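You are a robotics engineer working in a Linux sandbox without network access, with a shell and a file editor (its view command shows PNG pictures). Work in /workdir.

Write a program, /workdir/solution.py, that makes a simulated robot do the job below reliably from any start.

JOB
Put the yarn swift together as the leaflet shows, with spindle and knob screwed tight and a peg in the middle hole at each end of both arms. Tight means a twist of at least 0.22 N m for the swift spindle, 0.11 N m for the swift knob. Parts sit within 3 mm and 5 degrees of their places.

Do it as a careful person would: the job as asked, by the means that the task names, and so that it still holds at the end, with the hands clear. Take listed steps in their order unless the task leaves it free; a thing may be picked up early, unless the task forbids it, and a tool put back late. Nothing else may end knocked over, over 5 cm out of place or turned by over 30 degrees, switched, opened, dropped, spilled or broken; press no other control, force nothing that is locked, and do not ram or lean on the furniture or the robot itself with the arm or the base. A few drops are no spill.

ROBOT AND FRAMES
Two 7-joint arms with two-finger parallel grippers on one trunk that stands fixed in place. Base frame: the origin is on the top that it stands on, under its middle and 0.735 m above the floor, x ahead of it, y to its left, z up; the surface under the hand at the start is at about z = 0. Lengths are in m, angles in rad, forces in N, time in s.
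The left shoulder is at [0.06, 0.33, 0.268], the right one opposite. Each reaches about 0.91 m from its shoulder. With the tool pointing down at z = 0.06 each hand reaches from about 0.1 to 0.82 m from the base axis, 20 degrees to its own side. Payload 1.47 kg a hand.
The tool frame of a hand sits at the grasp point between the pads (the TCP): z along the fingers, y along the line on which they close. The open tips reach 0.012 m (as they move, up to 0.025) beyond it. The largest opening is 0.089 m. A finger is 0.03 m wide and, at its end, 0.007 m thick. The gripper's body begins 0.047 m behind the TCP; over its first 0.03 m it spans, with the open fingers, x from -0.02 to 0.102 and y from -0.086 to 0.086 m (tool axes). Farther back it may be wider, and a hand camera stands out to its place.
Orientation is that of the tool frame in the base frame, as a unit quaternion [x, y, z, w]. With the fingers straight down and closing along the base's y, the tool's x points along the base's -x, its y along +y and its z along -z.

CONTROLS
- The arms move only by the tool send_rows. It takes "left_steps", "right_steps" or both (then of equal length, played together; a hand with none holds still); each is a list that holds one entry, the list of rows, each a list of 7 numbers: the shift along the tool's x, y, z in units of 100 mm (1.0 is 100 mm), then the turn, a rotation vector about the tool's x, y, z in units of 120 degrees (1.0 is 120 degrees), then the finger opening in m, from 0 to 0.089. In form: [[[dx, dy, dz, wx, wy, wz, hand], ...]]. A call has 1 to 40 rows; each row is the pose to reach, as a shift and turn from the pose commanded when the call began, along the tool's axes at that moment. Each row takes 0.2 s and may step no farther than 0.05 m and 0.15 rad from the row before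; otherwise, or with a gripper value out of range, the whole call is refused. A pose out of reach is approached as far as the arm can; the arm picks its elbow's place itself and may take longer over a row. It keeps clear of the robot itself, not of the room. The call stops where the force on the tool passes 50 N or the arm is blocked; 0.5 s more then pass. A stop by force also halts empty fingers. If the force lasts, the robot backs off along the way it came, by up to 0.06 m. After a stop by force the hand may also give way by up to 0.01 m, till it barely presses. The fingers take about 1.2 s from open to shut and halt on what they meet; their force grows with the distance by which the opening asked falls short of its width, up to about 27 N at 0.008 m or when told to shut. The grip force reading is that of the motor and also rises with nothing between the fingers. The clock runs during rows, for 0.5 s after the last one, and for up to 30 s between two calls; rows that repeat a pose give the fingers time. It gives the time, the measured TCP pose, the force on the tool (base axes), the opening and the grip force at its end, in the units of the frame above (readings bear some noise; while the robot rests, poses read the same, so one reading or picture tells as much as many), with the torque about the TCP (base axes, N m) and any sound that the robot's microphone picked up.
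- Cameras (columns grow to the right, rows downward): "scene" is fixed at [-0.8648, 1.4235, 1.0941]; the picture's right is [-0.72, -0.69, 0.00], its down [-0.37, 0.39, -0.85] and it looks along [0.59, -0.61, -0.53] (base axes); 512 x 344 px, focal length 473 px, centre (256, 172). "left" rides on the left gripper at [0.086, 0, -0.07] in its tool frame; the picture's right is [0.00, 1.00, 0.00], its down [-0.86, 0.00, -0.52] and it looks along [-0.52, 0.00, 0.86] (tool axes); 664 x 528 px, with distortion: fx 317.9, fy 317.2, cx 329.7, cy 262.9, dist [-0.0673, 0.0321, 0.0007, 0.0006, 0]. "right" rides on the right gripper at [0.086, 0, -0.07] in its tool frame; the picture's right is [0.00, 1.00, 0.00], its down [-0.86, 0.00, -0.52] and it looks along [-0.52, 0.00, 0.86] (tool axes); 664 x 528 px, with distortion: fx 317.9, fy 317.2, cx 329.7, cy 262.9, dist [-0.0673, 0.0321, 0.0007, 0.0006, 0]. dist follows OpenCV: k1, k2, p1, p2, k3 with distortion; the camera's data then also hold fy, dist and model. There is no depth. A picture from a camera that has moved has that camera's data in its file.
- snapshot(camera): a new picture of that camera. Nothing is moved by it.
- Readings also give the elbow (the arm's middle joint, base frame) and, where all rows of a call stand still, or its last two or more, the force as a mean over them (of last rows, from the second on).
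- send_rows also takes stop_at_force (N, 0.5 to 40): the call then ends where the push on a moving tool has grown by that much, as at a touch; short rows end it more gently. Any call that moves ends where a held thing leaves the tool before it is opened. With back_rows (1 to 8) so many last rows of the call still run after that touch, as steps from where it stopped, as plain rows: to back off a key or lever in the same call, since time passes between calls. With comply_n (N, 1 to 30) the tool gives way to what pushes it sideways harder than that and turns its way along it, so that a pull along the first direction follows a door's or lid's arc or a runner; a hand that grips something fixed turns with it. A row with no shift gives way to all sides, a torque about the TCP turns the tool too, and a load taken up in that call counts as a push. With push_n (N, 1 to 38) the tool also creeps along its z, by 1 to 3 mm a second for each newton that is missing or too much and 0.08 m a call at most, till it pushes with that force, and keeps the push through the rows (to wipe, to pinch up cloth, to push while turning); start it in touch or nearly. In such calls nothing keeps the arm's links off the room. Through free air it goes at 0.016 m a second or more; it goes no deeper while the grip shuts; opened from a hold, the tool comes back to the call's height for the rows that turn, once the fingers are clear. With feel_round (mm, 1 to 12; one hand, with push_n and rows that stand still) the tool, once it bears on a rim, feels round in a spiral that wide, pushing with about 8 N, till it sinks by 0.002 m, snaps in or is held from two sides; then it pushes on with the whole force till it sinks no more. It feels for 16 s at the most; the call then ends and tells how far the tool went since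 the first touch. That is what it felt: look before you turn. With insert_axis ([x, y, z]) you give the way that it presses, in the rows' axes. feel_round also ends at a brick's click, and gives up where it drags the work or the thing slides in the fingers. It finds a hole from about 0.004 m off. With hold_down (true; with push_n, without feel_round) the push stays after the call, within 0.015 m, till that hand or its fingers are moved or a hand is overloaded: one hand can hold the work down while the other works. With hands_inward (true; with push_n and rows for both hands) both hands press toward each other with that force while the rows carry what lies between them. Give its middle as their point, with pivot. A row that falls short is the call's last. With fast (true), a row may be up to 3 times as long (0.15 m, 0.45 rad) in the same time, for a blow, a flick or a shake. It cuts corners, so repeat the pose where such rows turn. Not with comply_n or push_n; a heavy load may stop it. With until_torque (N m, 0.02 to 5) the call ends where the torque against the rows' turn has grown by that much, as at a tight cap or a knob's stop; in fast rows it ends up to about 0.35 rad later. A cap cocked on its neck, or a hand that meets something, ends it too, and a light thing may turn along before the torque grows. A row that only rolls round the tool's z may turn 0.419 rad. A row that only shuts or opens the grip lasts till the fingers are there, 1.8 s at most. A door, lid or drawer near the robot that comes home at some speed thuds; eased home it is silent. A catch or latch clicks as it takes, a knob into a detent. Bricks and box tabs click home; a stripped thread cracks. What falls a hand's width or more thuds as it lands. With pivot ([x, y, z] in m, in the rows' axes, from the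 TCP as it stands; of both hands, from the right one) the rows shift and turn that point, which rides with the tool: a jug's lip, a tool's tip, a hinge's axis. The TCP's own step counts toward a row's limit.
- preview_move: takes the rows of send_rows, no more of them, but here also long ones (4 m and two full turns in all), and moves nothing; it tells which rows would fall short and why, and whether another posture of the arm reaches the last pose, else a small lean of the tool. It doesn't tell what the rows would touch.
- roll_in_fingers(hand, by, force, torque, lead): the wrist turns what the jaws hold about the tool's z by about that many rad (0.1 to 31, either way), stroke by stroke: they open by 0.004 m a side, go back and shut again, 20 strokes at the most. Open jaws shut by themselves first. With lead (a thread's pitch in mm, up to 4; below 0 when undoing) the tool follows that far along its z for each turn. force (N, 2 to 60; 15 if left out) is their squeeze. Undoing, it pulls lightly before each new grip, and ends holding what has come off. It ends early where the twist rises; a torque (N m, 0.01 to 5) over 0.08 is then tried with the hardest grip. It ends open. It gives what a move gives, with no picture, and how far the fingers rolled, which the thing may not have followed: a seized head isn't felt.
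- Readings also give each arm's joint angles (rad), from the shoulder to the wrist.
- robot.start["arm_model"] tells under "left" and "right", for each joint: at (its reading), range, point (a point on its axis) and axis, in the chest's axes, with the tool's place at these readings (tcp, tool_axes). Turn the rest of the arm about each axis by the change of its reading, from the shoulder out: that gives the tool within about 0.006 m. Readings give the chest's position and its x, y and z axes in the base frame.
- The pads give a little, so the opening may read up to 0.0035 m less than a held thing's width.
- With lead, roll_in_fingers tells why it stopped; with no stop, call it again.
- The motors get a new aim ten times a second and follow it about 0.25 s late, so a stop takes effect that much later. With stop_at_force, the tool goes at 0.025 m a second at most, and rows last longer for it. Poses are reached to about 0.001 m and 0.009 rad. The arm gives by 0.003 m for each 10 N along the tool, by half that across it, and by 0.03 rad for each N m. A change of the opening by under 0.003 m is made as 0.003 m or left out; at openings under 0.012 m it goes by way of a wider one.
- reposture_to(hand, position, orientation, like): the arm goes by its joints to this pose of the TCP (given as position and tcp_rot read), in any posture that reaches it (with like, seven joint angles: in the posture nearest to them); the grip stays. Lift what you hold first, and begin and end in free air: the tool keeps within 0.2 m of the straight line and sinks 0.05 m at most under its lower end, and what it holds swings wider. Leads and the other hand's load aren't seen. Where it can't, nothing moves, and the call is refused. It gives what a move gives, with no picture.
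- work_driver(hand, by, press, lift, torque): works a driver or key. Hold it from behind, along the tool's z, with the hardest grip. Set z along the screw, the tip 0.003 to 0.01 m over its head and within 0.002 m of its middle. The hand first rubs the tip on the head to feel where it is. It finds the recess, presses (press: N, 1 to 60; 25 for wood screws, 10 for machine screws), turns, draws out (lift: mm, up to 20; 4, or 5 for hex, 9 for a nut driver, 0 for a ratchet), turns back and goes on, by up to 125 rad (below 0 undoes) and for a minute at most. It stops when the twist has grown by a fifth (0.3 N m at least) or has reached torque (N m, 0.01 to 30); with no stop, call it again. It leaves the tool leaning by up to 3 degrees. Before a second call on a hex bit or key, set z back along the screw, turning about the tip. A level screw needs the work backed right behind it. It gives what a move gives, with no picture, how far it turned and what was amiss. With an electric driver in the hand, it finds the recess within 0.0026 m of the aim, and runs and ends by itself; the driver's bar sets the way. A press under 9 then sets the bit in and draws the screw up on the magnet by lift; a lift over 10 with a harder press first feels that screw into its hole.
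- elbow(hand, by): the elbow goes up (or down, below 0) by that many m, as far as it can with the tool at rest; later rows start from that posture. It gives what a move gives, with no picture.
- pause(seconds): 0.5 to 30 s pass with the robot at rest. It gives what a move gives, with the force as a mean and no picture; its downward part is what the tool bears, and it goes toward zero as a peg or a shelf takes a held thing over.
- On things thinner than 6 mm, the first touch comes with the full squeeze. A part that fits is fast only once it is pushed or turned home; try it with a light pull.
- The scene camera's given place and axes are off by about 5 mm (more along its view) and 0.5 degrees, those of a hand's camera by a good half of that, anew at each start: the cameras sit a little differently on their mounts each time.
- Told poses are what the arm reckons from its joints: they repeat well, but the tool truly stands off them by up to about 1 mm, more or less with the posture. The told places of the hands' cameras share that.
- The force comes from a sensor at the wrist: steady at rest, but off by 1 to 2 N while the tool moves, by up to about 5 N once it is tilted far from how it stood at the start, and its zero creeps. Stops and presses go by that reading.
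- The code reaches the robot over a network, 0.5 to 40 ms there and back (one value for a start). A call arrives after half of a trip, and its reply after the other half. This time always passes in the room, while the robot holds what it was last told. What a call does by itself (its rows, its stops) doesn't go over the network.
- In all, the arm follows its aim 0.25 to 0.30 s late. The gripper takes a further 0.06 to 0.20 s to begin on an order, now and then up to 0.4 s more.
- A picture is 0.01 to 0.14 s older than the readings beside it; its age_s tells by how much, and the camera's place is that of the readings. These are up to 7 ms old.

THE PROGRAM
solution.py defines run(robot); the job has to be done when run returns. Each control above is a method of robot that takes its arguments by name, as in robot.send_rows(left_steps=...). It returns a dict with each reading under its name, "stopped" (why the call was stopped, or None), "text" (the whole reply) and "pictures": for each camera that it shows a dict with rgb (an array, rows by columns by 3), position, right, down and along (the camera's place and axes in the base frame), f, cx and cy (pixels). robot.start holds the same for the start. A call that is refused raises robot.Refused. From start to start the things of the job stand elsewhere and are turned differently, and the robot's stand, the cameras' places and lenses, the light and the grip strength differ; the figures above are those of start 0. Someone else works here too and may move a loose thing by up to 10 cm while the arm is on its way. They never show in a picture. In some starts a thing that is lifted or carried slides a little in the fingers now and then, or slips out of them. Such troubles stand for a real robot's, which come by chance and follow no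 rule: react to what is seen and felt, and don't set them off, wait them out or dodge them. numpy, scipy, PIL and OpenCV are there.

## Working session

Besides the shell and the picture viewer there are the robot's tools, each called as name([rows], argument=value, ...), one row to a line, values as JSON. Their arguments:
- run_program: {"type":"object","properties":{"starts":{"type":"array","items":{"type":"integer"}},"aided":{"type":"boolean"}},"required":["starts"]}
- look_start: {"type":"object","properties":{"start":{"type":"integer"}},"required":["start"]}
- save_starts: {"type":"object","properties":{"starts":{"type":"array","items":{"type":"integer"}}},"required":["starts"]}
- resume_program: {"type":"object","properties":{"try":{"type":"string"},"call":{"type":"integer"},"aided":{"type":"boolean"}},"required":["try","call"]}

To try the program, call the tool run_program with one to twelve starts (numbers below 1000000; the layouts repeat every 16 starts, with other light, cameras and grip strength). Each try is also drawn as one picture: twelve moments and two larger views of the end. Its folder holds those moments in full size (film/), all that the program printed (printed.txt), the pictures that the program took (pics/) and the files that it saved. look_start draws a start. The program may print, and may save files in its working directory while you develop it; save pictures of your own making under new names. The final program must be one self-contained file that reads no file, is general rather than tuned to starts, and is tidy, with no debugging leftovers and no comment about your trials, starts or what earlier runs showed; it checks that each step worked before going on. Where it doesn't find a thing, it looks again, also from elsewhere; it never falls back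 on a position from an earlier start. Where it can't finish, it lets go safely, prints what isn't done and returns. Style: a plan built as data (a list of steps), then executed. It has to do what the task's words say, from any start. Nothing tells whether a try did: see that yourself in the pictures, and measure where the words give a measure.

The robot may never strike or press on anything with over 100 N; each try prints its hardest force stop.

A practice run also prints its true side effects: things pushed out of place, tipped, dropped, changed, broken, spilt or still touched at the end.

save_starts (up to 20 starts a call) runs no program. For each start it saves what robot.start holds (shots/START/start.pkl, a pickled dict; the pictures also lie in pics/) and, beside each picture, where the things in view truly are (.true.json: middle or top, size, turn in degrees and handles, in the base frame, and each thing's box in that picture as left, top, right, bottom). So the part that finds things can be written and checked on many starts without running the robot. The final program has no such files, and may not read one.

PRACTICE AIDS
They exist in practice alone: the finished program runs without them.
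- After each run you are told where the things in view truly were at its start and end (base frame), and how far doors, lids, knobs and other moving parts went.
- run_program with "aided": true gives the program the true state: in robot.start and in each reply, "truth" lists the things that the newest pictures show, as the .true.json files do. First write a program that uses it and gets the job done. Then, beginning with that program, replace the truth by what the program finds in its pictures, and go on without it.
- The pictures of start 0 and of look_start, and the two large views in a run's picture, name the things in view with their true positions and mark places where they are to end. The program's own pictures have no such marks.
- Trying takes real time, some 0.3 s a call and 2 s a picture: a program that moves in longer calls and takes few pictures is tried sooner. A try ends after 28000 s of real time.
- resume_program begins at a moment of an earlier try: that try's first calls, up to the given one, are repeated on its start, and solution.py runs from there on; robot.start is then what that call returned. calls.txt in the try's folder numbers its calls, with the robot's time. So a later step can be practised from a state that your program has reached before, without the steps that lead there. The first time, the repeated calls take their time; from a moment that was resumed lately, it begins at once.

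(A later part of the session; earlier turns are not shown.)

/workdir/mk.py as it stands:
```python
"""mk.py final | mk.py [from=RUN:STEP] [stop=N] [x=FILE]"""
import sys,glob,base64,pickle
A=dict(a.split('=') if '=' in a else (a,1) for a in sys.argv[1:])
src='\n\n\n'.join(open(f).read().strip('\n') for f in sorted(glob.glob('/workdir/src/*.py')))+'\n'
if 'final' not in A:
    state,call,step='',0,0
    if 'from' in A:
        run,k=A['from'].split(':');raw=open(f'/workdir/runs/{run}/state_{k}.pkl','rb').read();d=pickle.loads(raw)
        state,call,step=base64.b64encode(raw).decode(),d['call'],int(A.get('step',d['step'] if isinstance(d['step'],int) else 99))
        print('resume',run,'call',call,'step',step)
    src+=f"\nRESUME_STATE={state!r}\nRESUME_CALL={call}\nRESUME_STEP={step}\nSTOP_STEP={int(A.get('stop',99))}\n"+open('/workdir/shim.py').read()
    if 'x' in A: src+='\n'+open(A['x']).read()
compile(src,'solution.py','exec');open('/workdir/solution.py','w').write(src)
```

run_program(starts=[121,122,123,124,125,126,127,128,129,130,131,132])

```text
start 121: the program ran to its end; ended at 1228 s after 586 calls; force stops 0; side effects: none; picture: runs/048_start121/film.png
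truly, at the start (base frame, m): upper swift foot middle [0.303, 0.525, 0.019], turned -63.0 degrees; bearing ring middle [0.187, 0.552, 0.012], turned 65.0 degrees; swift arm middle [0.455, 0.345, 0.018], turned -90.0 degrees; swift arm middle [0.455, -0.145, 0.018], turned -90.0 degrees; swift peg middle [0.34, -0.16, 0.062], turned -90.0 degrees; swift peg middle [0.34, -0.208, 0.062], turned -90.0 degrees; swift peg middle [0.34, -0.256, 0.062], turned -90.0 degrees; swift peg middle [0.34, -0.304, 0.062], turned -90.0 degrees; swift spindle middle [0.21, 0.281, 0.026], turned 82.0 degrees; swift knob middle [0.205, -0.187, 0.021], turned 47.0 degrees; lower swift foot middle [0.34, 0.1, 0.02], turned -90.0 degrees; green work board middle [0.34, 0.1, 0.014], turned -90.0 degrees; yarn swift leaflet middle [0.623, 0.064, 0.133], turned -90.0 degrees
truly, at the end (base frame, m): upper swift foot middle [0.341, 0.102, 0.02], turned -180.0 degrees; bearing ring middle [0.341, 0.102, 0.085], turned 40.0 degrees; swift arm middle [0.341, 0.102, 0.072], turned -90.0 degrees; swift arm middle [0.341, 0.102, 0.072], turned 0.0 degrees; swift peg middle [0.341, 0.247, 0.115], turned -34.0 degrees; swift peg middle [0.196, 0.102, 0.115], turned -27.0 degrees; swift peg middle [0.342, -0.043, 0.115], turned -108.0 degrees; swift peg middle [0.487, 0.102, 0.115], turned 45.0 degrees; swift spindle middle [0.341, 0.102, 0.057], turned -90.0 degrees; swift knob middle [0.341, 0.102, 0.102], turned -158.0 degrees
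The swift is put together.

start 122: the program ran to its end; ended at 1162 s after 569 calls; force stops 0; side effects: none; picture: runs/048_start122/film.png
truly, at the start (base frame, m): upper swift foot middle [0.251, 0.202, 0.02], turned 90.0 degrees; bearing ring middle [0.21, 0.528, 0.013], turned 50.0 degrees; bearing ring middle [0.181, 0.453, 0.009], turned -74.0 degrees; swift arm middle [0.455, 0.395, 0.018], turned -90.0 degrees; swift arm middle [0.455, -0.095, 0.018], turned -90.0 degrees; swift peg middle [0.34, -0.11, 0.062], turned -90.0 degrees; swift peg middle [0.34, -0.158, 0.062], turned -90.0 degrees; swift peg middle [0.34, -0.206, 0.062], turned -90.0 degrees; swift peg middle [0.34, -0.254, 0.062], turned -90.0 degrees; swift spindle middle [0.304, 0.42, 0.026], turned -45.0 degrees; swift knob middle [0.275, -0.147, 0.021], turned -113.0 degrees; lower swift foot middle [0.34, 0.15, 0.02], turned -90.0 degrees; green work board middle [0.34, 0.15, 0.014], turned -90.0 degrees; yarn swift leaflet middle [0.614, 0.145, 0.133], turned -91.0 degrees
truly, at the end (base frame, m): upper swift foot middle [0.339, 0.15, 0.02], turned 1.0 degrees; bearing ring middle [0.34, 0.151, 0.085], turned -74.0 degrees; swift arm middle [0.34, 0.15, 0.072], turned -90.0 degrees; swift arm middle [0.34, 0.15, 0.072], turned 0.0 degrees; swift peg middle [0.34, 0.295, 0.115], turned -40.0 degrees; swift peg middle [0.341, 0.005, 0.115], turned -122.0 degrees; swift peg middle [0.485, 0.152, 0.115], turned -104.0 degrees; swift peg middle [0.195, 0.149, 0.115], turned -16.0 degrees; swift spindle middle [0.34, 0.15, 0.057], turned -6.0 degrees; swift knob middle [0.34, 0.15, 0.102], turned 130.0 degrees
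The swift is put together.

start 123: the program ran to its end; ended at 1114 s after 538 calls; force stops 0; side effects: none; picture: runs/048_start123/film.png
truly, at the start (base frame, m): upper swift foot middle [0.348, 0.569, 0.019], turned 103.0 degrees; bearing ring middle [0.122, 0.528, 0.004], turned 133.0 degrees; bearing ring middle [0.181, 0.505, 0.01], turned -74.0 degrees; swift arm middle [0.455, 0.395, 0.018], turned -90.0 degrees; swift arm middle [0.455, -0.095, 0.018], turned -90.0 degrees; swift peg middle [0.34, -0.11, 0.062], turned -90.0 degrees; swift peg middle [0.34, -0.158, 0.062], turned -90.0 degrees; swift peg middle [0.34, -0.206, 0.062], turned -90.0 degrees; swift peg middle [0.34, -0.254, 0.062], turned -90.0 degrees; swift spindle middle [0.288, 0.228, 0.026], turned -5.0 degrees; swift knob middle [0.245, -0.15, 0.021], turned -90.0 degrees; lower swift foot middle [0.34, 0.15, 0.02], turned -90.0 degrees; yarn swift leaflet middle [0.605, 0.132, 0.133], turned -90.0 degrees; green work board middle [0.34, 0.15, 0.014], turned -90.0 degrees
truly, at the end (base frame, m): upper swift foot middle [0.34, 0.15, 0.02], turned 0.0 degrees; bearing ring middle [0.341, 0.151, 0.085], turned -172.0 degrees; swift arm middle [0.34, 0.151, 0.072], turned -90.0 degrees; swift arm middle [0.34, 0.151, 0.072], turned 0.0 degrees; swift peg middle [0.341, 0.295, 0.115], turned -41.0 degrees; swift peg middle [0.195, 0.15, 0.115], turned -116.0 degrees; swift peg middle [0.486, 0.151, 0.115], turned -118.0 degrees; swift peg middle [0.34, 0.006, 0.115], turned -105.0 degrees; swift spindle middle [0.341, 0.151, 0.057], turned 174.0 degrees; swift knob middle [0.341, 0.151, 0.102], turned 97.0 degrees
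The swift is put together.

start 124: the program ran to its end; ended at 1159 s after 561 calls; force stops 0; side effects: none; picture: runs/048_start124/film.png
truly, at the start (base frame, m): upper swift foot middle [0.214, -0.04, 0.019], turned 130.0 degrees; bearing ring middle [0.175, 0.173, 0.008], turned -121.0 degrees; bearing ring middle [0.127, 0.239, 0.004], turned -175.0 degrees; swift arm middle [0.43, 0.209, 0.018], turned 98.0 degrees; swift arm middle [0.455, -0.395, 0.018], turned -90.0 degrees; swift peg middle [0.34, -0.41, 0.062], turned -90.0 degrees; swift peg middle [0.34, -0.458, 0.062], turned -90.0 degrees; swift peg middle [0.34, -0.506, 0.062], turned -90.0 degrees; swift peg middle [0.34, -0.554, 0.062], turned -90.0 degrees; swift spindle middle [0.293, 0.194, 0.026], turned 8.0 degrees; swift knob middle [0.18, -0.432, 0.017], turned -91.0 degrees; lower swift foot middle [0.34, -0.15, 0.02], turned -90.0 degrees; green work board middle [0.34, -0.15, 0.014], turned -90.0 degrees; yarn swift leaflet middle [0.614, -0.172, 0.133], turned -89.0 degrees
truly, at the end (base frame, m): upper swift foot middle [0.339, -0.151, 0.02], turned -180.0 degrees; bearing ring middle [0.34, -0.151, 0.085], turned -83.0 degrees; swift arm middle [0.34, -0.151, 0.072], turned 90.0 degrees; swift arm middle [0.34, -0.152, 0.072], turned -1.0 degrees; swift peg middle [0.195, -0.15, 0.115], turned 15.0 degrees; swift peg middle [0.485, -0.154, 0.115], turned -146.0 degrees; swift peg middle [0.339, -0.297, 0.115], turned -59.0 degrees; swift peg middle [0.341, -0.006, 0.115], turned -46.0 degrees; swift spindle middle [0.339, -0.151, 0.057], turned -69.0 degrees; swift knob middle [0.339, -0.151, 0.102], turned 30.0 degrees
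The swift is put together.

start 125: the program ran to its end; ended at 1332 s after 639 calls; force stops 0; side effects: none; picture: runs/048_start125/film.png
truly, at the start (base frame, m): upper swift foot middle [0.132, 0.069, 0.017], turned -100.0 degrees; bearing ring middle [0.208, 0.328, 0.013], turned 88.0 degrees; swift arm middle [0.351, 0.326, 0.018], turned -90.0 degrees; swift arm middle [0.405, -0.245, 0.018], turned -90.0 degrees; swift peg middle [0.29, -0.26, 0.062], turned -90.0 degrees; swift peg middle [0.29, -0.308, 0.062], turned -90.0 degrees; swift peg middle [0.29, -0.356, 0.062], turned -90.0 degrees; swift peg middle [0.29, -0.404, 0.062], turned -90.0 degrees; swift spindle middle [0.264, 0.323, 0.026], turned -95.0 degrees; swift knob middle [0.195, -0.3, 0.021], turned -90.0 degrees; yarn swift leaflet middle [0.562, 0.025, 0.133], turned -93.0 degrees; lower swift foot middle [0.29, 0.0, 0.02], turned -90.0 degrees; green work board middle [0.29, 0.0, 0.014], turned -90.0 degrees
truly, at the end (base frame, m): upper swift foot middle [0.29, 0.0, 0.02], turned 0.0 degrees; bearing ring middle [0.29, 0.0, 0.085], turned -81.0 degrees; swift arm middle [0.29, 0.0, 0.072], turned -90.0 degrees; swift arm middle [0.29, 0.0, 0.072], turned 179.0 degrees; swift peg middle [0.289, -0.145, 0.115], turned -101.0 degrees; swift peg middle [0.435, -0.003, 0.115], turned -16.0 degrees; swift peg middle [0.146, 0.003, 0.115], turned 4.0 degrees; swift peg middle [0.292, 0.145, 0.115], turned -75.0 degrees; swift knob middle [0.29, 0.0, 0.102], turned 27.0 degrees
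put spindle: the spindle slipped out of the right hand
put upper ring: the upper ring slipped out of the left hand
The swift is put together.

start 126: the program ran to its end; ended at 1101 s after 511 calls; force stops 0; side effects: none; picture: runs/048_start126/film.png
truly, at the start (base frame, m): upper swift foot middle [0.31, 0.451, 0.02], turned 142.0 degrees; bearing ring middle [0.205, 0.59, 0.013], turned 75.0 degrees; bearing ring middle [0.073, 0.483, 0.004], turned 31.0 degrees; swift arm middle [0.455, 0.395, 0.018], turned -90.0 degrees; swift arm middle [0.455, -0.095, 0.018], turned -90.0 degrees; swift peg middle [0.34, -0.11, 0.062], turned -90.0 degrees; swift peg middle [0.34, -0.158, 0.062], turned -90.0 degrees; swift peg middle [0.34, -0.206, 0.062], turned -90.0 degrees; swift peg middle [0.34, -0.254, 0.062], turned -90.0 degrees; swift spindle middle [0.187, 0.254, 0.017], turned -10.0 degrees; swift knob middle [0.245, -0.15, 0.021], turned -90.0 degrees; lower swift foot middle [0.34, 0.15, 0.02], turned -90.0 degrees; yarn swift leaflet middle [0.613, 0.168, 0.133], turned -91.0 degrees; green work board middle [0.34, 0.15, 0.014], turned -90.0 degrees
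truly, at the end (base frame, m): upper swift foot middle [0.34, 0.151, 0.02], turned -180.0 degrees; bearing ring middle [0.34, 0.15, 0.085], turned 11.0 degrees; swift arm middle [0.34, 0.151, 0.072], turned -90.0 degrees; swift arm middle [0.34, 0.15, 0.072], turned 1.0 degrees; swift peg middle [0.196, 0.148, 0.115], turned -119.0 degrees; swift peg middle [0.486, 0.152, 0.115], turned -118.0 degrees; swift peg middle [0.34, 0.006, 0.115], turned -108.0 degrees; swift spindle middle [0.341, 0.15, 0.057], turned 140.0 degrees; swift knob middle [0.341, 0.15, 0.102], turned 94.0 degrees
The swift is put together.

start 127: the program ran to its end; ended at 1270 s after 655 calls; force stops 0; side effects: none; picture: runs/048_start127/film.png
truly, at the start (base frame, m): upper swift foot middle [0.354, 0.211, 0.02], turned -73.0 degrees; bearing ring middle [0.059, 0.249, 0.004], turned 169.0 degrees; bearing ring middle [0.24, 0.366, 0.013], turned 83.0 degrees; swift arm middle [0.455, 0.195, 0.018], turned -90.0 degrees; swift arm middle [0.455, -0.295, 0.018], turned -90.0 degrees; swift peg middle [0.34, -0.31, 0.062], turned -90.0 degrees; swift peg middle [0.34, -0.358, 0.062], turned -90.0 degrees; swift peg middle [0.34, -0.406, 0.062], turned -90.0 degrees; swift peg middle [0.34, -0.454, 0.062], turned -90.0 degrees; swift knob middle [0.298, -0.361, 0.021], turned 79.0 degrees; yarn swift leaflet middle [0.608, -0.074, 0.133], turned -90.0 degrees; lower swift foot middle [0.34, -0.05, 0.02], turned -90.0 degrees; green work board middle [0.34, -0.05, 0.014], turned -90.0 degrees
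truly, at the end (base frame, m): upper swift foot middle [0.342, -0.049, 0.02], turned -180.0 degrees; bearing ring middle [0.342, -0.049, 0.085], turned 169.0 degrees; swift arm middle [0.342, -0.049, 0.072], turned -91.0 degrees; swift arm middle [0.342, -0.049, 0.072], turned 179.0 degrees; swift peg middle [0.197, -0.047, 0.115], turned -2.0 degrees; swift peg middle [0.344, 0.096, 0.115], turned -88.0 degrees; swift peg middle [0.34, -0.194, 0.115], turned -75.0 degrees; swift peg middle [0.488, -0.052, 0.115], turned -149.0 degrees; swift spindle middle [0.342, -0.049, 0.057], turned 139.0 degrees; swift knob middle [0.342, -0.049, 0.102], turned 68.0 degrees
put upper ring: the upper ring is not between the fingers
The swift is put together.

start 128: the program ran to its end; ended at 1148 s after 556 calls; force stops 0; side effects: none; picture: runs/048_start128/film.png
truly, at the start (base frame, m): upper swift foot middle [0.28, 0.614, 0.019], turned -106.0 degrees; swift arm middle [0.394, 0.492, 0.018], turned -84.0 degrees; swift arm middle [0.405, -0.045, 0.018], turned -90.0 degrees; swift peg middle [0.29, -0.06, 0.062], turned -90.0 degrees; swift peg middle [0.29, -0.108, 0.062], turned -90.0 degrees; swift peg middle [0.29, -0.156, 0.062], turned -90.0 degrees; swift peg middle [0.29, -0.204, 0.062], turned -90.0 degrees; swift spindle middle [0.211, 0.286, 0.026], turned -87.0 degrees; swift knob middle [0.232, -0.086, 0.021], turned -77.0 degrees; lower swift foot middle [0.29, 0.2, 0.02], turned -90.0 degrees; yarn swift leaflet middle [0.569, 0.268, 0.133], turned -90.0 degrees; green work board middle [0.29, 0.2, 0.014], turned -90.0 degrees
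truly, at the end (base frame, m): upper swift foot middle [0.291, 0.2, 0.02], turned -180.0 degrees; bearing ring middle [0.291, 0.2, 0.085], turned 91.0 degrees; swift arm middle [0.291, 0.2, 0.072], turned -91.0 degrees; swift arm middle [0.291, 0.199, 0.072], turned -1.0 degrees; swift peg middle [0.146, 0.201, 0.115], turned -124.0 degrees; swift peg middle [0.437, 0.197, 0.115], turned -118.0 degrees; swift peg middle [0.294, 0.345, 0.115], turned -30.0 degrees; swift peg middle [0.289, 0.054, 0.115], turned -118.0 degrees; swift spindle middle [0.291, 0.199, 0.057], turned 3.0 degrees; swift knob middle [0.291, 0.199, 0.102], turned -171.0 degrees
The swift is put together.

start 129: the program ran to its end; ended at 1203 s after 580 calls; force stops 0; side effects: none; picture: runs/048_start129/film.png
truly, at the start (base frame, m): upper swift foot middle [0.349, 0.376, 0.019], turned 65.0 degrees; bearing ring middle [0.245, 0.327, 0.013], turned 41.0 degrees; bearing ring middle [0.178, 0.334, 0.009], turned -132.0 degrees; swift arm middle [0.455, 0.195, 0.018], turned -90.0 degrees; swift arm middle [0.455, -0.295, 0.018], turned -90.0 degrees; swift peg middle [0.34, -0.31, 0.062], turned -90.0 degrees; swift peg middle [0.34, -0.358, 0.062], turned -90.0 degrees; swift peg middle [0.34, -0.406, 0.062], turned -90.0 degrees; swift peg middle [0.34, -0.454, 0.062], turned -90.0 degrees; swift spindle middle [0.214, 0.096, 0.026], turned -78.0 degrees; swift knob middle [0.244, -0.331, 0.021], turned -78.0 degrees; yarn swift leaflet middle [0.616, -0.145, 0.133], turned -92.0 degrees; lower swift foot middle [0.34, -0.05, 0.02], turned -90.0 degrees; green work board middle [0.34, -0.05, 0.014], turned -90.0 degrees
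truly, at the end (base frame, m): upper swift foot middle [0.341, -0.05, 0.02], turned 0.0 degrees; bearing ring middle [0.342, -0.05, 0.085], turned -137.0 degrees; swift arm middle [0.342, -0.05, 0.072], turned -90.0 degrees; swift arm middle [0.342, -0.05, 0.072], turned 180.0 degrees; swift peg middle [0.196, -0.05, 0.115], turned -1.0 degrees; swift peg middle [0.341, 0.095, 0.115], turned -88.0 degrees; swift peg middle [0.342, -0.195, 0.115], turned -77.0 degrees; swift peg middle [0.487, -0.051, 0.115], turned -148.0 degrees; swift spindle middle [0.341, -0.05, 0.057], turned -3.0 degrees; swift knob middle [0.341, -0.05, 0.102], turned 41.0 degrees
put lower arm: the lower arm slipped out of the left hand
The swift is put together.

start 130: the program ran to its end; ended at 1068 s after 507 calls; force stops 0; side effects: none; picture: runs/048_start130/film.png
truly, at the start (base frame, m): upper swift foot middle [0.192, 0.233, 0.02], turned -88.0 degrees; bearing ring middle [0.158, 0.517, 0.013], turned -175.0 degrees; bearing ring middle [0.038, 0.532, 0.004], turned 64.0 degrees; swift arm middle [0.363, 0.5, 0.018], turned -83.0 degrees; swift arm middle [0.405, -0.045, 0.018], turned -90.0 degrees; swift peg middle [0.29, -0.06, 0.062], turned -90.0 degrees; swift peg middle [0.29, -0.108, 0.062], turned -90.0 degrees; swift peg middle [0.29, -0.156, 0.062], turned -90.0 degrees; swift peg middle [0.29, -0.204, 0.062], turned -90.0 degrees; swift spindle middle [0.265, 0.505, 0.026], turned 170.0 degrees; swift knob middle [0.212, -0.082, 0.021], turned 158.0 degrees; yarn swift leaflet middle [0.564, 0.216, 0.133], turned -92.0 degrees; lower swift foot middle [0.29, 0.2, 0.02], turned -90.0 degrees; green work board middle [0.29, 0.2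, 0.014], turned -90.0 degrees
truly, at the end (base frame, m): upper swift foot middle [0.291, 0.2, 0.02], turned 0.0 degrees; bearing ring middle [0.291, 0.2, 0.085], turned 64.0 degrees; swift arm middle [0.292, 0.2, 0.072], turned -90.0 degrees; swift arm middle [0.292, 0.2, 0.072], turned -179.0 degrees; swift peg middle [0.291, 0.055, 0.115], turned -138.0 degrees; swift peg middle [0.292, 0.345, 0.115], turned -28.0 degrees; swift peg middle [0.147, 0.198, 0.115], turned -178.0 degrees; swift peg middle [0.436, 0.201, 0.115], turned -120.0 degrees; swift spindle middle [0.291, 0.2, 0.057], turned -123.0 degrees; swift knob middle [0.291, 0.2, 0.102], turned 34.0 degrees
The swift is put together.

start 131: the program ran to its end; ended at 264 s after 128 calls; force stops 0; side effects: none; picture: runs/048_start131/film.png
truly, at the start (base frame, m): upper swift foot middle [0.298, 0.387, 0.018], turned -85.0 degrees; bearing ring middle [0.199, 0.237, 0.013], turned -158.0 degrees; bearing ring middle [0.185, 0.288, 0.011], turned -176.0 degrees; swift arm middle [0.455, 0.195, 0.018], turned -90.0 degrees; swift arm middle [0.455, -0.295, 0.018], turned -90.0 degrees; swift peg middle [0.34, -0.31, 0.062], turned -90.0 degrees; swift peg middle [0.34, -0.358, 0.062], turned -90.0 degrees; swift peg middle [0.34, -0.406, 0.062], turned -90.0 degrees; swift peg middle [0.34, -0.454, 0.062], turned -90.0 degrees; swift spindle middle [0.28, 0.114, 0.026], turned -1.0 degrees; swift knob middle [0.26, -0.351, 0.021], turned 46.0 degrees; yarn swift leaflet middle [0.61, -0.085, 0.133], turned -88.0 degrees; lower swift foot middle [0.34, -0.05, 0.02], turned -90.0 degrees; green work board middle [0.34, -0.05, 0.014], turned -90.0 degrees
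truly, at the end (base frame, m): upper swift foot middle [0.341, -0.049, 0.02], turned 0.0 degrees; bearing ring middle [0.199, 0.237, 0.013], turned -158.0 degrees; bearing ring middle [0.185, 0.288, 0.011], turned -176.0 degrees; swift arm middle [0.455, 0.195, 0.018], turned -90.0 degrees; swift arm middle [0.455, -0.295, 0.018], turned -90.0 degrees; swift peg middle [0.34, -0.31, 0.062], turned -90.0 degrees; swift peg middle [0.34, -0.358, 0.062], turned -90.0 degrees; swift peg middle [0.34, -0.406, 0.062], turned -90.0 degrees; swift peg middle [0.34, -0.454, 0.062], turned -90.0 degrees; swift spindle middle [0.341, -0.049, 0.063], turned -80.0 degrees; swift knob middle [0.26, -0.351, 0.021], turned 46.0 degrees
screw spindle: the left hand was held up on its way
screw spindle: the left hand was held up on its way
screw spindle: the left hand was held up on its way
screw spindle: the left hand was held up on its way
screw spindle: the left hand was held up on its way
screw spindle: the left hand was held up on its way
screw spindle: the left hand was held up on its way
screw spindle: the left hand was held up on its way
Not done: screw spindle, centre spindle, tighten spindle, put lower ring, put lower arm, put upper arm, put upper ring, put knob, screw knob, centre knob, tighten knob, square arms, put peg 1, put peg 2, put peg 3, put peg 4, square arms, inspect

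start 132: the program ran to its end; ended at 1253 s after 609 calls; force stops 0; side effects: none; picture: runs/048_start132/film.png
truly, at the start (base frame, m): upper swift foot middle [0.401, 0.27, 0.02], turned -89.0 degrees; bearing ring middle [0.172, 0.353, 0.004], turned -43.0 degrees; swift arm middle [0.455, 0.295, 0.018], turned -90.0 degrees; swift arm middle [0.455, -0.195, 0.018], turned -90.0 degrees; swift peg middle [0.34, -0.21, 0.062], turned -90.0 degrees; swift peg middle [0.34, -0.258, 0.062], turned -90.0 degrees; swift peg middle [0.34, -0.306, 0.062], turned -90.0 degrees; swift peg middle [0.34, -0.354, 0.062], turned -90.0 degrees; swift spindle middle [0.194, 0.178, 0.026], turned -160.0 degrees; swift knob middle [0.232, -0.228, 0.021], turned -117.0 degrees; yarn swift leaflet middle [0.612, 0.068, 0.133], turned -87.0 degrees; lower swift foot middle [0.34, 0.05, 0.02], turned -90.0 degrees; green work board middle [0.34, 0.05, 0.014], turned -90.0 degrees
truly, at the end (base frame, m): upper swift foot middle [0.341, 0.051, 0.02], turned 0.0 degrees; swift arm middle [0.341, 0.05, 0.072], turned -91.0 degrees; swift arm middle [0.341, 0.05, 0.072], turned 179.0 degrees; swift peg middle [0.344, 0.195, 0.115], turned -28.0 degrees; swift peg middle [0.197, 0.053, 0.115], turned -16.0 degrees; swift peg middle [0.487, 0.047, 0.115], turned -15.0 degrees; swift peg middle [0.338, -0.095, 0.115], turned -81.0 degrees; swift spindle middle [0.341, 0.05, 0.057], turned -122.0 degrees; swift knob middle [0.341, 0.05, 0.102], turned 49.0 degrees
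The swift is put together.
```

```bash
cd /workdir && ls runs/048_start131 runs/048_start131/film; ls runs/048_start131/pics | tail -5; tail -42 runs/048_start131/calls.txt | cut -c1-260
```

```text
runs/048_start131:
calls.txt
film
film.png
pics
printed.txt
solution.py

runs/048_start131/film:
00_0s.png
01_20s.png
02_34s.png
03_53s.png
04_67s.png
05_91s.png
06_124s.png
07_148s.png
08_169s.png
09_202s.png
10_227s.png
11_264s.png
111_left.png
118_left.json
118_left.png
125_left.json
125_left.png
87 207.3 s send_rows
88 207.4 s snapshot
89 208.8 s send_rows
90 210.7 s send_rows
91 210.8 s preview_move
92 215.8 s send_rows
93 217.9 s send_rows
94 218.0 s snapshot
95 219.8 s send_rows
96 223.7 s send_rows
97 224.6 s send_rows
98 225.8 s send_rows
99 227.3 s send_rows
100 227.3 s snapshot
101 232.7 s send_rows
102 238.2 s send_rows
103 238.9 s send_rows
104 239.7 s send_rows
105 242.7 s send_rows
106 245.8 s send_rows
107 247.4 s send_rows
108 248.2 s send_rows
109 248.9 s send_rows
110 249.7 s send_rows
111 250.5 s send_rows
112 251.3 s send_rows
113 252.1 s send_rows
114 252.8 s send_rows
115 253.6 s send_rows
116 254.4 s send_rows
117 255.2 s send_rows
118 255.9 s send_rows
119 256.7 s send_rows
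120 257.5 s send_rows
121 258.3 s send_rows
122 259.1 s send_rows
123 259.9 s send_rows
124 260.6 s send_rows
125 261.4 s send_rows
126 262.2 s send_rows
127 263.0 s send_rows
128 263.8 s send_rows
```

View /workdir/runs/048_start131/film.png

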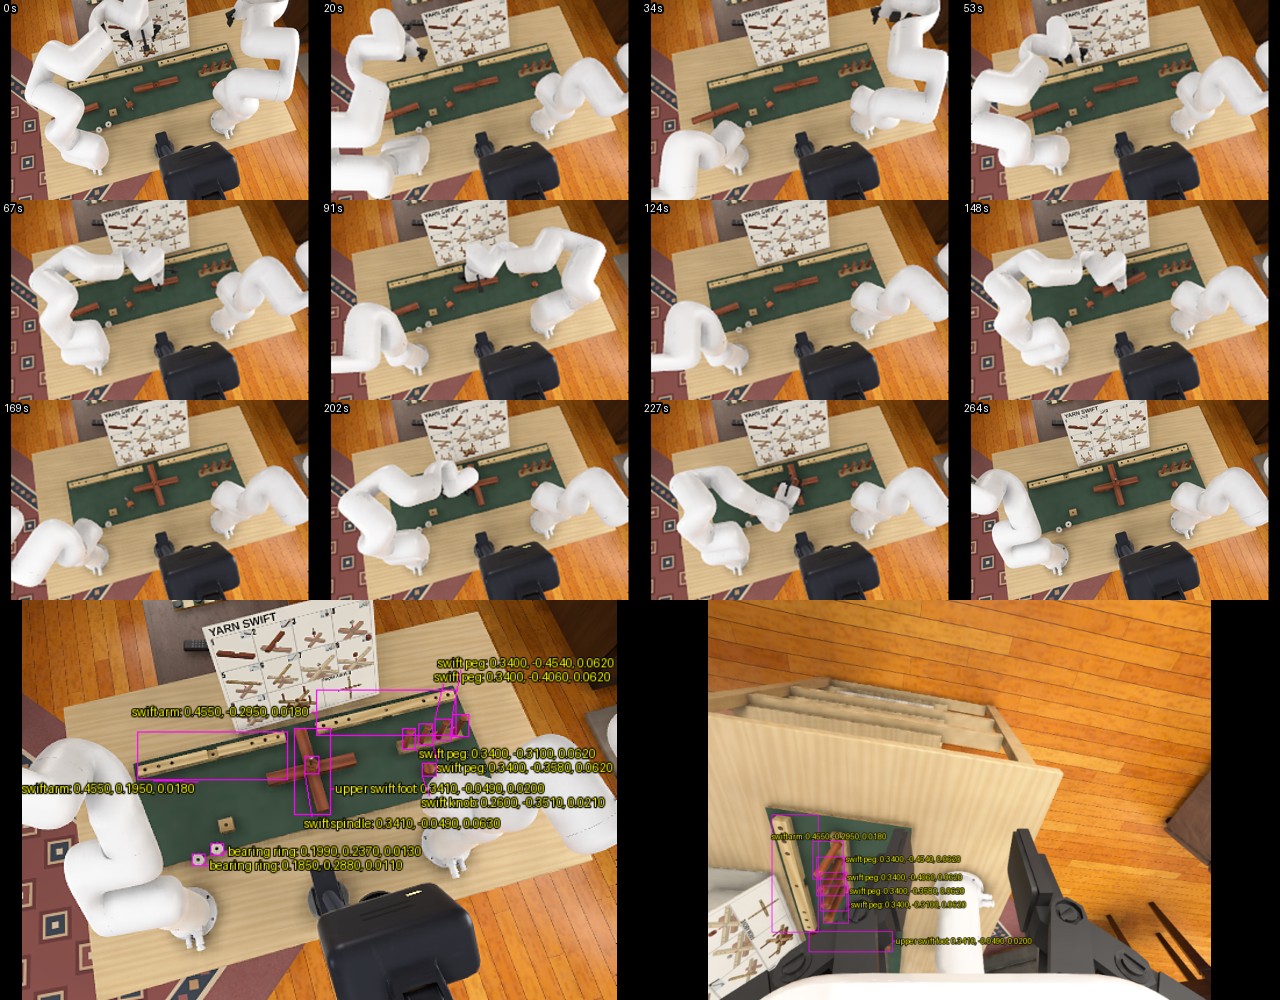

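```bash
cd /workdir && python mk.py stop=4
```

```text
(no output)
```

run_program(starts=[131], aided=true)

```text
start 131: the program ran to its end; ended at 341 s after 138 calls; force stops 0; side effects: none; picture: runs/049_start131/film.png
truly, at the start (base frame, m): upper swift foot middle [0.298, 0.387, 0.018], turned -85.0 degrees; bearing ring middle [0.199, 0.237, 0.013], turned -158.0 degrees; bearing ring middle [0.185, 0.288, 0.011], turned -176.0 degrees; swift arm middle [0.455, 0.195, 0.018], turned -90.0 degrees; swift arm middle [0.455, -0.295, 0.018], turned -90.0 degrees; swift peg middle [0.34, -0.31, 0.062], turned -90.0 degrees; swift peg middle [0.34, -0.358, 0.062], turned -90.0 degrees; swift peg middle [0.34, -0.406, 0.062], turned -90.0 degrees; swift peg middle [0.34, -0.454, 0.062], turned -90.0 degrees; swift spindle middle [0.28, 0.114, 0.026], turned -1.0 degrees; swift knob middle [0.26, -0.351, 0.021], turned 46.0 degrees; yarn swift leaflet middle [0.61, -0.085, 0.133], turned -88.0 degrees; lower swift foot middle [0.34, -0.05, 0.02], turned -90.0 degrees; green work board middle [0.34, -0.05, 0.014], turned -90.0 degrees
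truly, at the end (base frame, m): upper swift foot middle [0.339, -0.051, 0.02], turned 1.0 degrees; bearing ring middle [0.199, 0.237, 0.013], turned -158.0 degrees; swift arm middle [0.455, 0.195, 0.018], turned -90.0 degrees; swift arm middle [0.455, -0.295, 0.018], turned -90.0 degrees; swift peg middle [0.34, -0.31, 0.062], turned -90.0 degrees; swift peg middle [0.34, -0.358, 0.062], turned -90.0 degrees; swift peg middle [0.34, -0.406, 0.062], turned -90.0 degrees; swift peg middle [0.34, -0.454, 0.062], turned -90.0 degrees; swift spindle middle [0.34, -0.051, 0.057], turned 151.0 degrees; swift knob middle [0.26, -0.351, 0.021], turned 46.0 degrees
The swift is put together.
calls 138 shots 28 sim 341 cpu 20
```

```bash
cd /workdir && awk '/=== STEP 2/{p=1} p' runs/049_start131/log.txt | grep -v "      M " | sed 's/ T \[[^]]*\]//; s/^ *//' | cut -c1-330 | head -75
```

```text
=== STEP 2 call 71
=== put spindle
first_in_reach to the spindle: R [0.49, 1.12, 0.04, -3.88, 0.28, 0.31] c0.73 0.052  0.0s
#73 173s send r n22  [ 442.6 -162.9   90.5] w88.8 F [-0.1  0.1 -0.2] J[0.1, 0.2, 0.3, 2.2, 0.2, 1.0, 0.4] 
#74 176s send r n13  [273.7 111.2  89.2] w88.8 F [-0.2  0.9 -0.3] J[0.6, 0.5, 0.5, 1.8, 0.0, 1.2, 0.7] 
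#75 177s send r n1  [273.7 111.2  89.1] w52.0 F [-0.3  0.6 -0.1] J[0.6, 0.5, 0.5, 1.8, 0.0, 1.2, 0.7] 
#76 shot 22 right
locate ('spindle', 'q1.00', '(257.7 101.6 26.1 y-68.8 t90.0)', 'err [1.1 0.2 0.1] true [0.281, 0.111, 0.026] y-69 t90') 0.1s
first_in_reach to the spindle: R [0.49, 1.12, 0.04, -3.89, 0.28, 0.31] c0.27 0.052  0.0s
#78 178s send r n3  [273.9 108.1  89.1] w52.0 F [0.1 0.6 0. ] J[0.6, 0.5, 0.5, 1.8, 0.0, 1.2, 0.7] 
#79 182s send r n13 {'stop_at_force': 5} [274.1 108.3  38.6] w52.0 F [ 0.   0.7 -0.2] J[0.6, 0.6, 0.5, 1.8, -0.0, 1.1, 0.7] 
#80 shot 23 right
#81 183s send r n1  [274.2 108.3  38.6] w33.1 F [0.2 0.8 0.2] J[0.6, 0.6, 0.5, 1.8, -0.0, 1.1, 0.7] 
close_on ('spindle', 'sh0.98', '(257.7 101.7 26.1 y-69.3 t90.0)', 'err [1.2 0.  0.1] true [0.281, 0.111, 0.026] y-69 t90', 'grip', '(-11.1 -0.0 18.7 y5.3 t114.2)') 0.1s
#82 185s send r n7  [274.1 108.1  58.4] w33.1 F [ 0.2  0.2 -0.5] J[0.6, 0.6, 0.5, 1.8, -0.0, 1.1, 0.7] 
first_in_reach to the place of the spindle: R [0.39, 0.81, 0.06, -3.91, -0.8, -0.82] c0.05   0.0s
#84 190s send r n22  [328.  -51.   95.2] w33.1 F [-0.3  0.3 -1.9] J[0.8, 0.1, 0.5, 2.7, -1.7, 1.1, 2.8] 
#85 shot 24 right
sight_load ('sh1.00 q1.00', 'grip', '(-11.5 -0.1 18.6 y5.3 t114.3)', 'err [ 0.2 -0.3  0.3] true [0.34, -0.05, 0.103] y-166 t0') 0.1s
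sight_swift ('sh0.92', [('lower foot', '0.86', '(339.5 -49.9 9.0 y-90.0 t0.0)')], 'err [-0.5  0.1 -0. ] true [0.34, -0.05, 0.02] y-90 t0') 0.2s
#86 192s send r n5  [327.  -50.4  69.9] w33.1 F [ 0.1  0.2 -1.8] J[0.8, 0.2, 0.5, 2.7, -1.8, 1.2, 2.9] 
#87 196s send r n24 {'stop_at_force': 3} [327.  -50.4  55.7] w33.1 F [ 0.4  0.5 -0.5] J[0.8, 0.3, 0.5, 2.7, -1.8, 1.2, 2.9] stopped in row 17 (right hand): TOUCH
#88 197s send r n2  [327.  -50.4  55.7] w33.1 F [ 0.4  0.4 -0.7] J[0.8, 0.3, 0.5, 2.7, -1.8, 1.2, 2.9] 
feel_in (True, 'over floor 0.3', 'free', array([-0.3,  0.3, -1.9])) 0.0s
find_nut (True, 'over floor 0.3', 'free', array([-0.3,  0.3, -1.9])) 0.0s
#89 198s send r n1  [327.  -50.4  55.7] w47.3 F [ 0.4  0.3 -1.1] J[0.8, 0.3, 0.5, 2.7, -1.8, 1.2, 2.9] 
#90 200s send r n5  [326.7 -50.7 105.3] w47.3 F [ 0.   0.1 -1.3] J[0.8, 0.0, 0.5, 2.8, -1.7, 1.1, 2.7] 
#91 shot 25 right
sight_swift ('sh0.97', [('lower foot', '0.93', '(340.0 -50.1 9.0 y-90.1 t0.0)')], 'err [-0.  -0.1 -0. ] true [0.34, -0.05, 0.02] y-90 t0') 0.2s
in_place ('spindle', True, 'sh1.00', 'd0.4', '(339.9 -50.5 37.3 y-90.1 t0.0)', 'err [-0.2 -0.5  0.6] true [0.34, -0.05, 0.063] y-166 t0') 0.0s
=== STEP 3 call 91
=== screw spindle
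#92 205s send r n22  [ 446.7 -447.7  239.4] w47.3 F [ 0.5  1.  -1.3] J[0.3, -0.5, -0.4, 2.6, -0.9, 0.9, 1.1] 
#93 210s send r n22  [ 131.5 -742.7  331. ] w47.3 F [ 0.   0.  -0.1] J[0.0, -0.6, -1.1, 1.9, -0.5, 1.5, 0.5] 
#94 211s send r n1  [ 132.2 -743.8  329.8] w46.8 F [-0.1  0.1 -0.4] J[0.0, -0.6, -1.1, 1.9, -0.5, 1.5, 0.5] 
#95 213s repo r n0 {'hand': 'right', 'position': [0.1314025420761161, -0.7438871016480815, 0.32999598376545136], 'orientation': [0.7648456549060142, -0.6442135671799569, 2.008149762374881e-05, 6.024449287134503e-05], 'like': [-1.4, -0.25, 0.0, 2.0, 0.0, 1.4, 0.0]} [ 131.4 -744.1  329.3] w47.3 F [ 0.2  0.1 -0.6] J[-1.4, -0.2, -0.
#96 218s send l n22  [478.1 135.  186.1] w46.0 F [-0.2 -0.1  0.4] J[-0.1, 0.0, 0.6, 2.1, -0.0, 1.0, 1.9] 
#97 220s send l n10  [339.  -49.8 121.3] w46.0 F [-0.5 -0.4  0.2] J[0.1, 0.2, 0.8, 2.2, -0.2, 0.8, 2.6] 
#98 222s send l n1  [339.1 -49.8 121.2] w49.9 F [-0.4 -0.3  0.2] J[0.1, 0.2, 0.8, 2.2, -0.2, 0.8, 2.6] 
#99 shot 26 left
sight_swift ('sh0.97', [('lower foot', '0.95', '(339.5 -50.2 9.0 y-90.3 t0.0)')], 'err [-0.5 -0.2 -0. ] true [0.34, -0.05, 0.02] y-90 t0') 0.2s
#100 223s send l n3  [339.9 -50.1 121.3] w49.9 F [-0.4 -0.4  0.1] J[0.1, 0.2, 0.8, 2.2, -0.2, 0.8, 2.6] 
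#101 226s send l n13 {'stop_at_force': 5} [340.2 -50.   70.1] w49.9 F [-0.5 -0.3  0.2] J[0.2, 0.3, 0.7, 2.2, -0.4, 0.7, 2.6] 
#102 228s send l n1  [340.1 -50.2  70.3] w34.0 F [-0.9 -0.4  0.6] J[0.2, 0.3, 0.7, 2.2, -0.4, 0.7, 2.6] 
#103 237s send l n40 {'push_n': 7, 'until_torque': 0.15} [340.3 -50.6  68.8] w34.0 F [-2.1  2.6  7.3] J[-0.3, 0.9, 1.4, 2.1, -1.0, 1.1, -1.9] 
#104 238s send l n1  [340.3 -50.5  68.8] w45.6 F [-0.5 -0.4  0.4] J[-0.3, 0.9, 1.4, 2.1, -1.0, 1.1, -1.9] 
#105 241s send l n11  [339.9 -50.6  66. ] w45.6 F [-0.2 -0.4  0.4] J[0.2, 0.3, 0.7, 2.2, -0.4, 0.7, 2.0] 
#106 243s send l n8  [339.9 -49.9  69.5] w45.6 F [-0.3 -0.5  0.4] J[0.3, 0.3, 0.6, 2.2, -0.3, 0.7, 2.6] 
#107 244s send l n1  [339.9 -49.9  69.5] w33.6 F [-0.5 -0.4  0.6] J[0.3, 0.3, 0.6, 2.2, -0.3, 0.7, 2.6] 
#108 253s send l n40 {'push_n': 7, 'until_torque': 0.15} [339.7 -50.5  68.6] w33.6 F [-1.9  0.3  6.3] J[-0.3, 0.8, 1.3, 2.2, -0.9, 1.0, -1.9] 
#109 254s send l n1  [339.7 -50.4  68.6] w46.4 F [-0.4 -0.4  0.2] J[-0.3, 0.8, 1.3, 2.2, -0.9, 1.0, -1.9] 
#110 257s send l n11  [340.5 -49.7  65.7] w46.4 F [-0.5 -0.1  0.3] J[0.4, 0.3, 0.6, 2.2, -0.3, 0.7, 1.9] 
#111 259s send l n7  [338.8 -50.3  68.7] w46.4 F [-0.5 -0.2  0.4] J[0.5, 0.3, 0.5, 2.2, -0.2, 0.7, 2.5] 
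#112 260s send l n1  [339.2 -50.5  69.1] w34.0 F [ 0.9 -0.7  1.1] J[0.5, 0.3, 0.5, 2.2, -0.2, 0.7, 2.5] 
#113 269s send l n40 {'push_n': 7, 'until_torque': 0.15} [339.5 -50.8  67.3] w34.0 F [0.9 1.3 4.2] J[-0.2, 0.6, 1.2, 2.2, -0.8, 0.9, -1.9] 
#114 270s send l n1  [339.6 -50.8  67.3] w45.6 F [-0.5 -0.2  0.1] J[-0.2, 0.6, 1.2, 2.2, -0.8, 0.9, -1.9] 
#115 273s send l n11  [338.6 -50.7  65.5] w45.6 F [-0.5 -0.8  0.5] J[0.5, 0.3, 0.4, 2.2, -0.2, 0.7, 2.0] 
#116 275s send l n7  [339.2 -50.   67.4] w45.6 F [-0.4 -0.2  0.4] J[0.6, 0.3, 0.4, 2.2, -0.2, 0.7, 2.5] 
#117 276s send l n1  [339.4 -50.   67.5] w33.1 F [ 0.1 -0.3  0.9] J[0.6, 0.3, 0.4, 2.2, -0.2, 0.7, 2.5] 
#118 285s send l n40 {'push_n': 7, 'until_torque': 0.15} [338.8 -50.5  66.1] w33.1 F [-1.   0.   4.9] J[-0.1, 0.6, 1.1, 2.2, -0.7, 0.8, -1.9] 
#119 287s send l n1  [338.7 -50.5  66.1] w46.4 F [-0.3 -0.3  0.4] J[-0.1, 0.6, 1.1, 2.2, -0.7, 0.8, -1.9] 
#120 289s send l n11  [339.8 -49.9  63.6] w46.4 F [-0.3 -0.1  0.3] J[0.6, 0.3, 0.3, 2.2, -0.2, 0.7, 2.0] 
#121 291s send l n6  [339.6 -50.4  67.1] w46.4 F [-0.4 -0.4  0.2] J[0.7, 0.3, 0.3, 2.2, -0.1, 0.7, 2.5] 
#122 292s send l n1  [339.9 -50.4  67.3] w33.6 F [ 0.3 -0.2  0.8] J[0.7, 0.3, 0.3, 2.2, -0.1, 0.7, 2.5] 
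#123 301s send l n40 {'push_n': 7, 'until_torque': 0.15} [339.4 -50.8  66.2] w33.6 F [-1.   0.7  7. ] J[-0.1, 0.5, 1.0, 2.2, -0.6, 0.8, -2.0] 
#124 303s send l n1  [339.3 -50.8  66.1] w46.4 F [-0.5 -0.1  0.2] J[-0.0, 0.5, 1.0, 2.2, -0.6, 0.8, -2.0] 
#125 305s send l n11  [338.9 -50.1  63. ] w46.4 F [-0.3 -0.2  0.2] J[0.7, 0.3, 0.3, 2.2, -0.1, 0.6, 2.0] 
#126 307s send l n6  [340.1 -50.5  65.8] w46.4 F [-0.5 -0.2  0.3] J[0.7, 0.3, 0.2, 2.2, -0.1, 0.7, 2.5] 
#127 308s send l n1  [339.9 -50.5  66. ] w34.0 F [-1.   0.   0.8] J[0.7, 0.3, 0.2, 2.2, -0.1, 0.7, 2.5] 
#128 317s send l n40 {'push_n': 7, 'until_torque': 0.15} [339.6 -51.   64.9] w34.0 F [-2.5  1.2  7.2] J[0.0, 0.4, 0.9, 2.2, -0.6, 0.7, -2.0] 
#129 319s send l n1  [339.5 -51.   64.9] w45.6 F [-0.5 -0.1  0.3] J[0.0, 0.4, 0.9, 2.2, -0.6, 0.7, -2.0] 
#130 322s send l n11  [339.7 -50.5  62. ] w45.6 F [-0.7 -0.2  0.4] J[0.7, 0.3, 0.2, 2.2, -0.1, 0.6, 2.1] 
#131 323s send l n5  [339.7 -50.2  64.7] w45.6 F [-0.4 -0.3  0.3] J[0.8, 0.3, 0.1, 2.2, -0.1, 0.6, 2.4] 
#132 324s send l n1  [339.9 -50.2  64.8] w34.0 F [0.2 0.  0.8] J[0.8, 0.3, 0.1, 2.2, -0.1, 0.6, 2.4] 
#133 331s send l n40 {'push_n': 7, 'until_torque': 0.15} [339.4 -51.8  64.2] w34.0 F [-1.9  1.   3.6] J[0.3, 0.3, 0.6, 2.2, -0.3, 0.7, -0.6] stopped in row 28 (left hand): TORQUE
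```

```bash
cd /workdir && cat > solution.py <<'E'
def run(robot):
    print('\n'.join(l for l in robot.start['text'].split('\n') if not l.startswith(('right_','chest'))))
E
```

```text
(no output)
```

resume_program(try="048_start131", call=100)

```text
start 131: the program ran to its end; ended at 227 s after 0 calls; force stops 0; side effects: none; picture: runs/050_start131/film.png
truly, at the start (base frame, m): upper swift foot middle [0.298, 0.387, 0.018], turned -85.0 degrees; bearing ring middle [0.199, 0.237, 0.013], turned -158.0 degrees; bearing ring middle [0.185, 0.288, 0.011], turned -176.0 degrees; swift arm middle [0.455, 0.195, 0.018], turned -90.0 degrees; swift arm middle [0.455, -0.295, 0.018], turned -90.0 degrees; swift peg middle [0.34, -0.31, 0.062], turned -90.0 degrees; swift peg middle [0.34, -0.358, 0.062], turned -90.0 degrees; swift peg middle [0.34, -0.406, 0.062], turned -90.0 degrees; swift peg middle [0.34, -0.454, 0.062], turned -90.0 degrees; swift spindle middle [0.28, 0.114, 0.026], turned -1.0 degrees; swift knob middle [0.26, -0.351, 0.021], turned 46.0 degrees; yarn swift leaflet middle [0.61, -0.085, 0.133], turned -88.0 degrees; lower swift foot middle [0.34, -0.05, 0.02], turned -90.0 degrees; green work board middle [0.34, -0.05, 0.014], turned -90.0 degrees
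truly, at the end (base frame, m): upper swift foot middle [0.341, -0.049, 0.02], turned 0.0 degrees; bearing ring middle [0.199, 0.237, 0.013], turned -158.0 degrees; swift arm middle [0.455, 0.195, 0.018], turned -90.0 degrees; swift arm middle [0.455, -0.295, 0.018], turned -90.0 degrees; swift peg middle [0.34, -0.31, 0.062], turned -90.0 degrees; swift peg middle [0.34, -0.358, 0.062], turned -90.0 degrees; swift peg middle [0.34, -0.406, 0.062], turned -90.0 degrees; swift peg middle [0.34, -0.454, 0.062], turned -90.0 degrees; swift spindle middle [0.341, -0.049, 0.063], turned -80.0 degrees; swift knob middle [0.26, -0.351, 0.021], turned 46.0 degrees; lower swift foot middle [0.341, -0.049, 0.02], turned -90.0 degrees; green work board middle [0.34, -0.05, 0.014], turned -90.0 degrees; yarn swift leaflet middle [0.61, -0.085, 0.133], turned -88.0 degrees
taken
```

resume_program(try="048_start131", call=102)

```text
start 131: the program ran to its end; ended at 238 s after 0 calls; force stops 0; side effects: none; picture: runs/051_start131/film.png
truly, at the start (base frame, m): upper swift foot middle [0.298, 0.387, 0.018], turned -85.0 degrees; bearing ring middle [0.199, 0.237, 0.013], turned -158.0 degrees; bearing ring middle [0.185, 0.288, 0.011], turned -176.0 degrees; swift arm middle [0.455, 0.195, 0.018], turned -90.0 degrees; swift arm middle [0.455, -0.295, 0.018], turned -90.0 degrees; swift peg middle [0.34, -0.31, 0.062], turned -90.0 degrees; swift peg middle [0.34, -0.358, 0.062], turned -90.0 degrees; swift peg middle [0.34, -0.406, 0.062], turned -90.0 degrees; swift peg middle [0.34, -0.454, 0.062], turned -90.0 degrees; swift spindle middle [0.28, 0.114, 0.026], turned -1.0 degrees; swift knob middle [0.26, -0.351, 0.021], turned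 46.0 degrees; yarn swift leaflet middle [0.61, -0.085, 0.133], turned -88.0 degrees; lower swift foot middle [0.34, -0.05, 0.02], turned -90.0 degrees; green work board middle [0.34, -0.05, 0.014], turned -90.0 degrees
truly, at the end (base frame, m): upper swift foot middle [0.341, -0.049, 0.02], turned 0.0 degrees; bearing ring middle [0.199, 0.237, 0.013], turned -158.0 degrees; bearing ring middle [0.185, 0.288, 0.011], turned -176.0 degrees; swift arm middle [0.455, 0.195, 0.018], turned -90.0 degrees; swift arm middle [0.455, -0.295, 0.018], turned -90.0 degrees; swift peg middle [0.34, -0.31, 0.062], turned -90.0 degrees; swift peg middle [0.34, -0.358, 0.062], turned -90.0 degrees; swift peg middle [0.34, -0.406, 0.062], turned -90.0 degrees; swift peg middle [0.34, -0.454, 0.062], turned -90.0 degrees; swift spindle middle [0.341, -0.049, 0.063], turned -80.0 degrees; swift knob middle [0.26, -0.351, 0.021], turned 46.0 degrees
time: 238.2
left_position: [0.2813, 0.6929, 0.3023]
left_tcp_rot: [0.854, 0.509, 0.077, -0.077]
left_wrist_force: [-0.5, -0.7, 0.6]
left_ft_torque: [0.09, -0.07, -0.01]
left_width: 0.0484
left_finger_force: 0.0
left_joint angles: [-3.063, -0.606, 1.517, 1.662, -2.48, -1.316, 2.621]
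left_elbow: [0.228, 0.3689, 0.5099]
left joints allow a turn about the tool's z of: [0.0, 0.0]
```

resume_program(try="048_start131", call=109)

```text
start 131: the program ran to its end; ended at 249 s after 0 calls; force stops 0; side effects: none; picture: runs/052_start131/film.png
truly, at the start (base frame, m): upper swift foot middle [0.298, 0.387, 0.018], turned -85.0 degrees; bearing ring middle [0.199, 0.237, 0.013], turned -158.0 degrees; bearing ring middle [0.185, 0.288, 0.011], turned -176.0 degrees; swift arm middle [0.455, 0.195, 0.018], turned -90.0 degrees; swift arm middle [0.455, -0.295, 0.018], turned -90.0 degrees; swift peg middle [0.34, -0.31, 0.062], turned -90.0 degrees; swift peg middle [0.34, -0.358, 0.062], turned -90.0 degrees; swift peg middle [0.34, -0.406, 0.062], turned -90.0 degrees; swift peg middle [0.34, -0.454, 0.062], turned -90.0 degrees; swift spindle middle [0.28, 0.114, 0.026], turned -1.0 degrees; swift knob middle [0.26, -0.351, 0.021], turned 46.0 degrees; yarn swift leaflet middle [0.61, -0.085, 0.133], turned -88.0 degrees; lower swift foot middle [0.34, -0.05, 0.02], turned -90.0 degrees; green work board middle [0.34, -0.05, 0.014], turned -90.0 degrees
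truly, at the end (base frame, m): upper swift foot middle [0.341, -0.049, 0.02], turned 0.0 degrees; bearing ring middle [0.199, 0.237, 0.013], turned -158.0 degrees; bearing ring middle [0.185, 0.288, 0.011], turned -176.0 degrees; swift arm middle [0.455, 0.195, 0.018], turned -90.0 degrees; swift arm middle [0.455, -0.295, 0.018], turned -90.0 degrees; swift peg middle [0.34, -0.31, 0.062], turned -90.0 degrees; swift peg middle [0.34, -0.358, 0.062], turned -90.0 degrees; swift peg middle [0.34, -0.406, 0.062], turned -90.0 degrees; swift peg middle [0.34, -0.454, 0.062], turned -90.0 degrees; swift spindle middle [0.341, -0.049, 0.063], turned -80.0 degrees; swift knob middle [0.26, -0.351, 0.021], turned 46.0 degrees
time: 248.9
left_position: [0.3437, 0.6545, 0.2824]
left_tcp_rot: [0.81, 0.585, 0.046, -0.027]
left_wrist_force: [-0.4, -0.4, 0.3]
left_ft_torque: [0.06, -0.06, 0.0]
left_width: 0.0484
left_finger_force: 0.0
left_joint angles: [-3.063, -0.775, 1.541, 1.593, -2.327, -1.477, 2.861]
left_elbow: [0.268, 0.3659, 0.4779]
left hand out of reach, approached as far as the arm can: row 1 (row 1: joint 1 at its end (1 is at the shoulder); short by 0.033 m and 0.035 rad)
left joints allow a turn about the tool's z of: [5.934, -0.175]
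```

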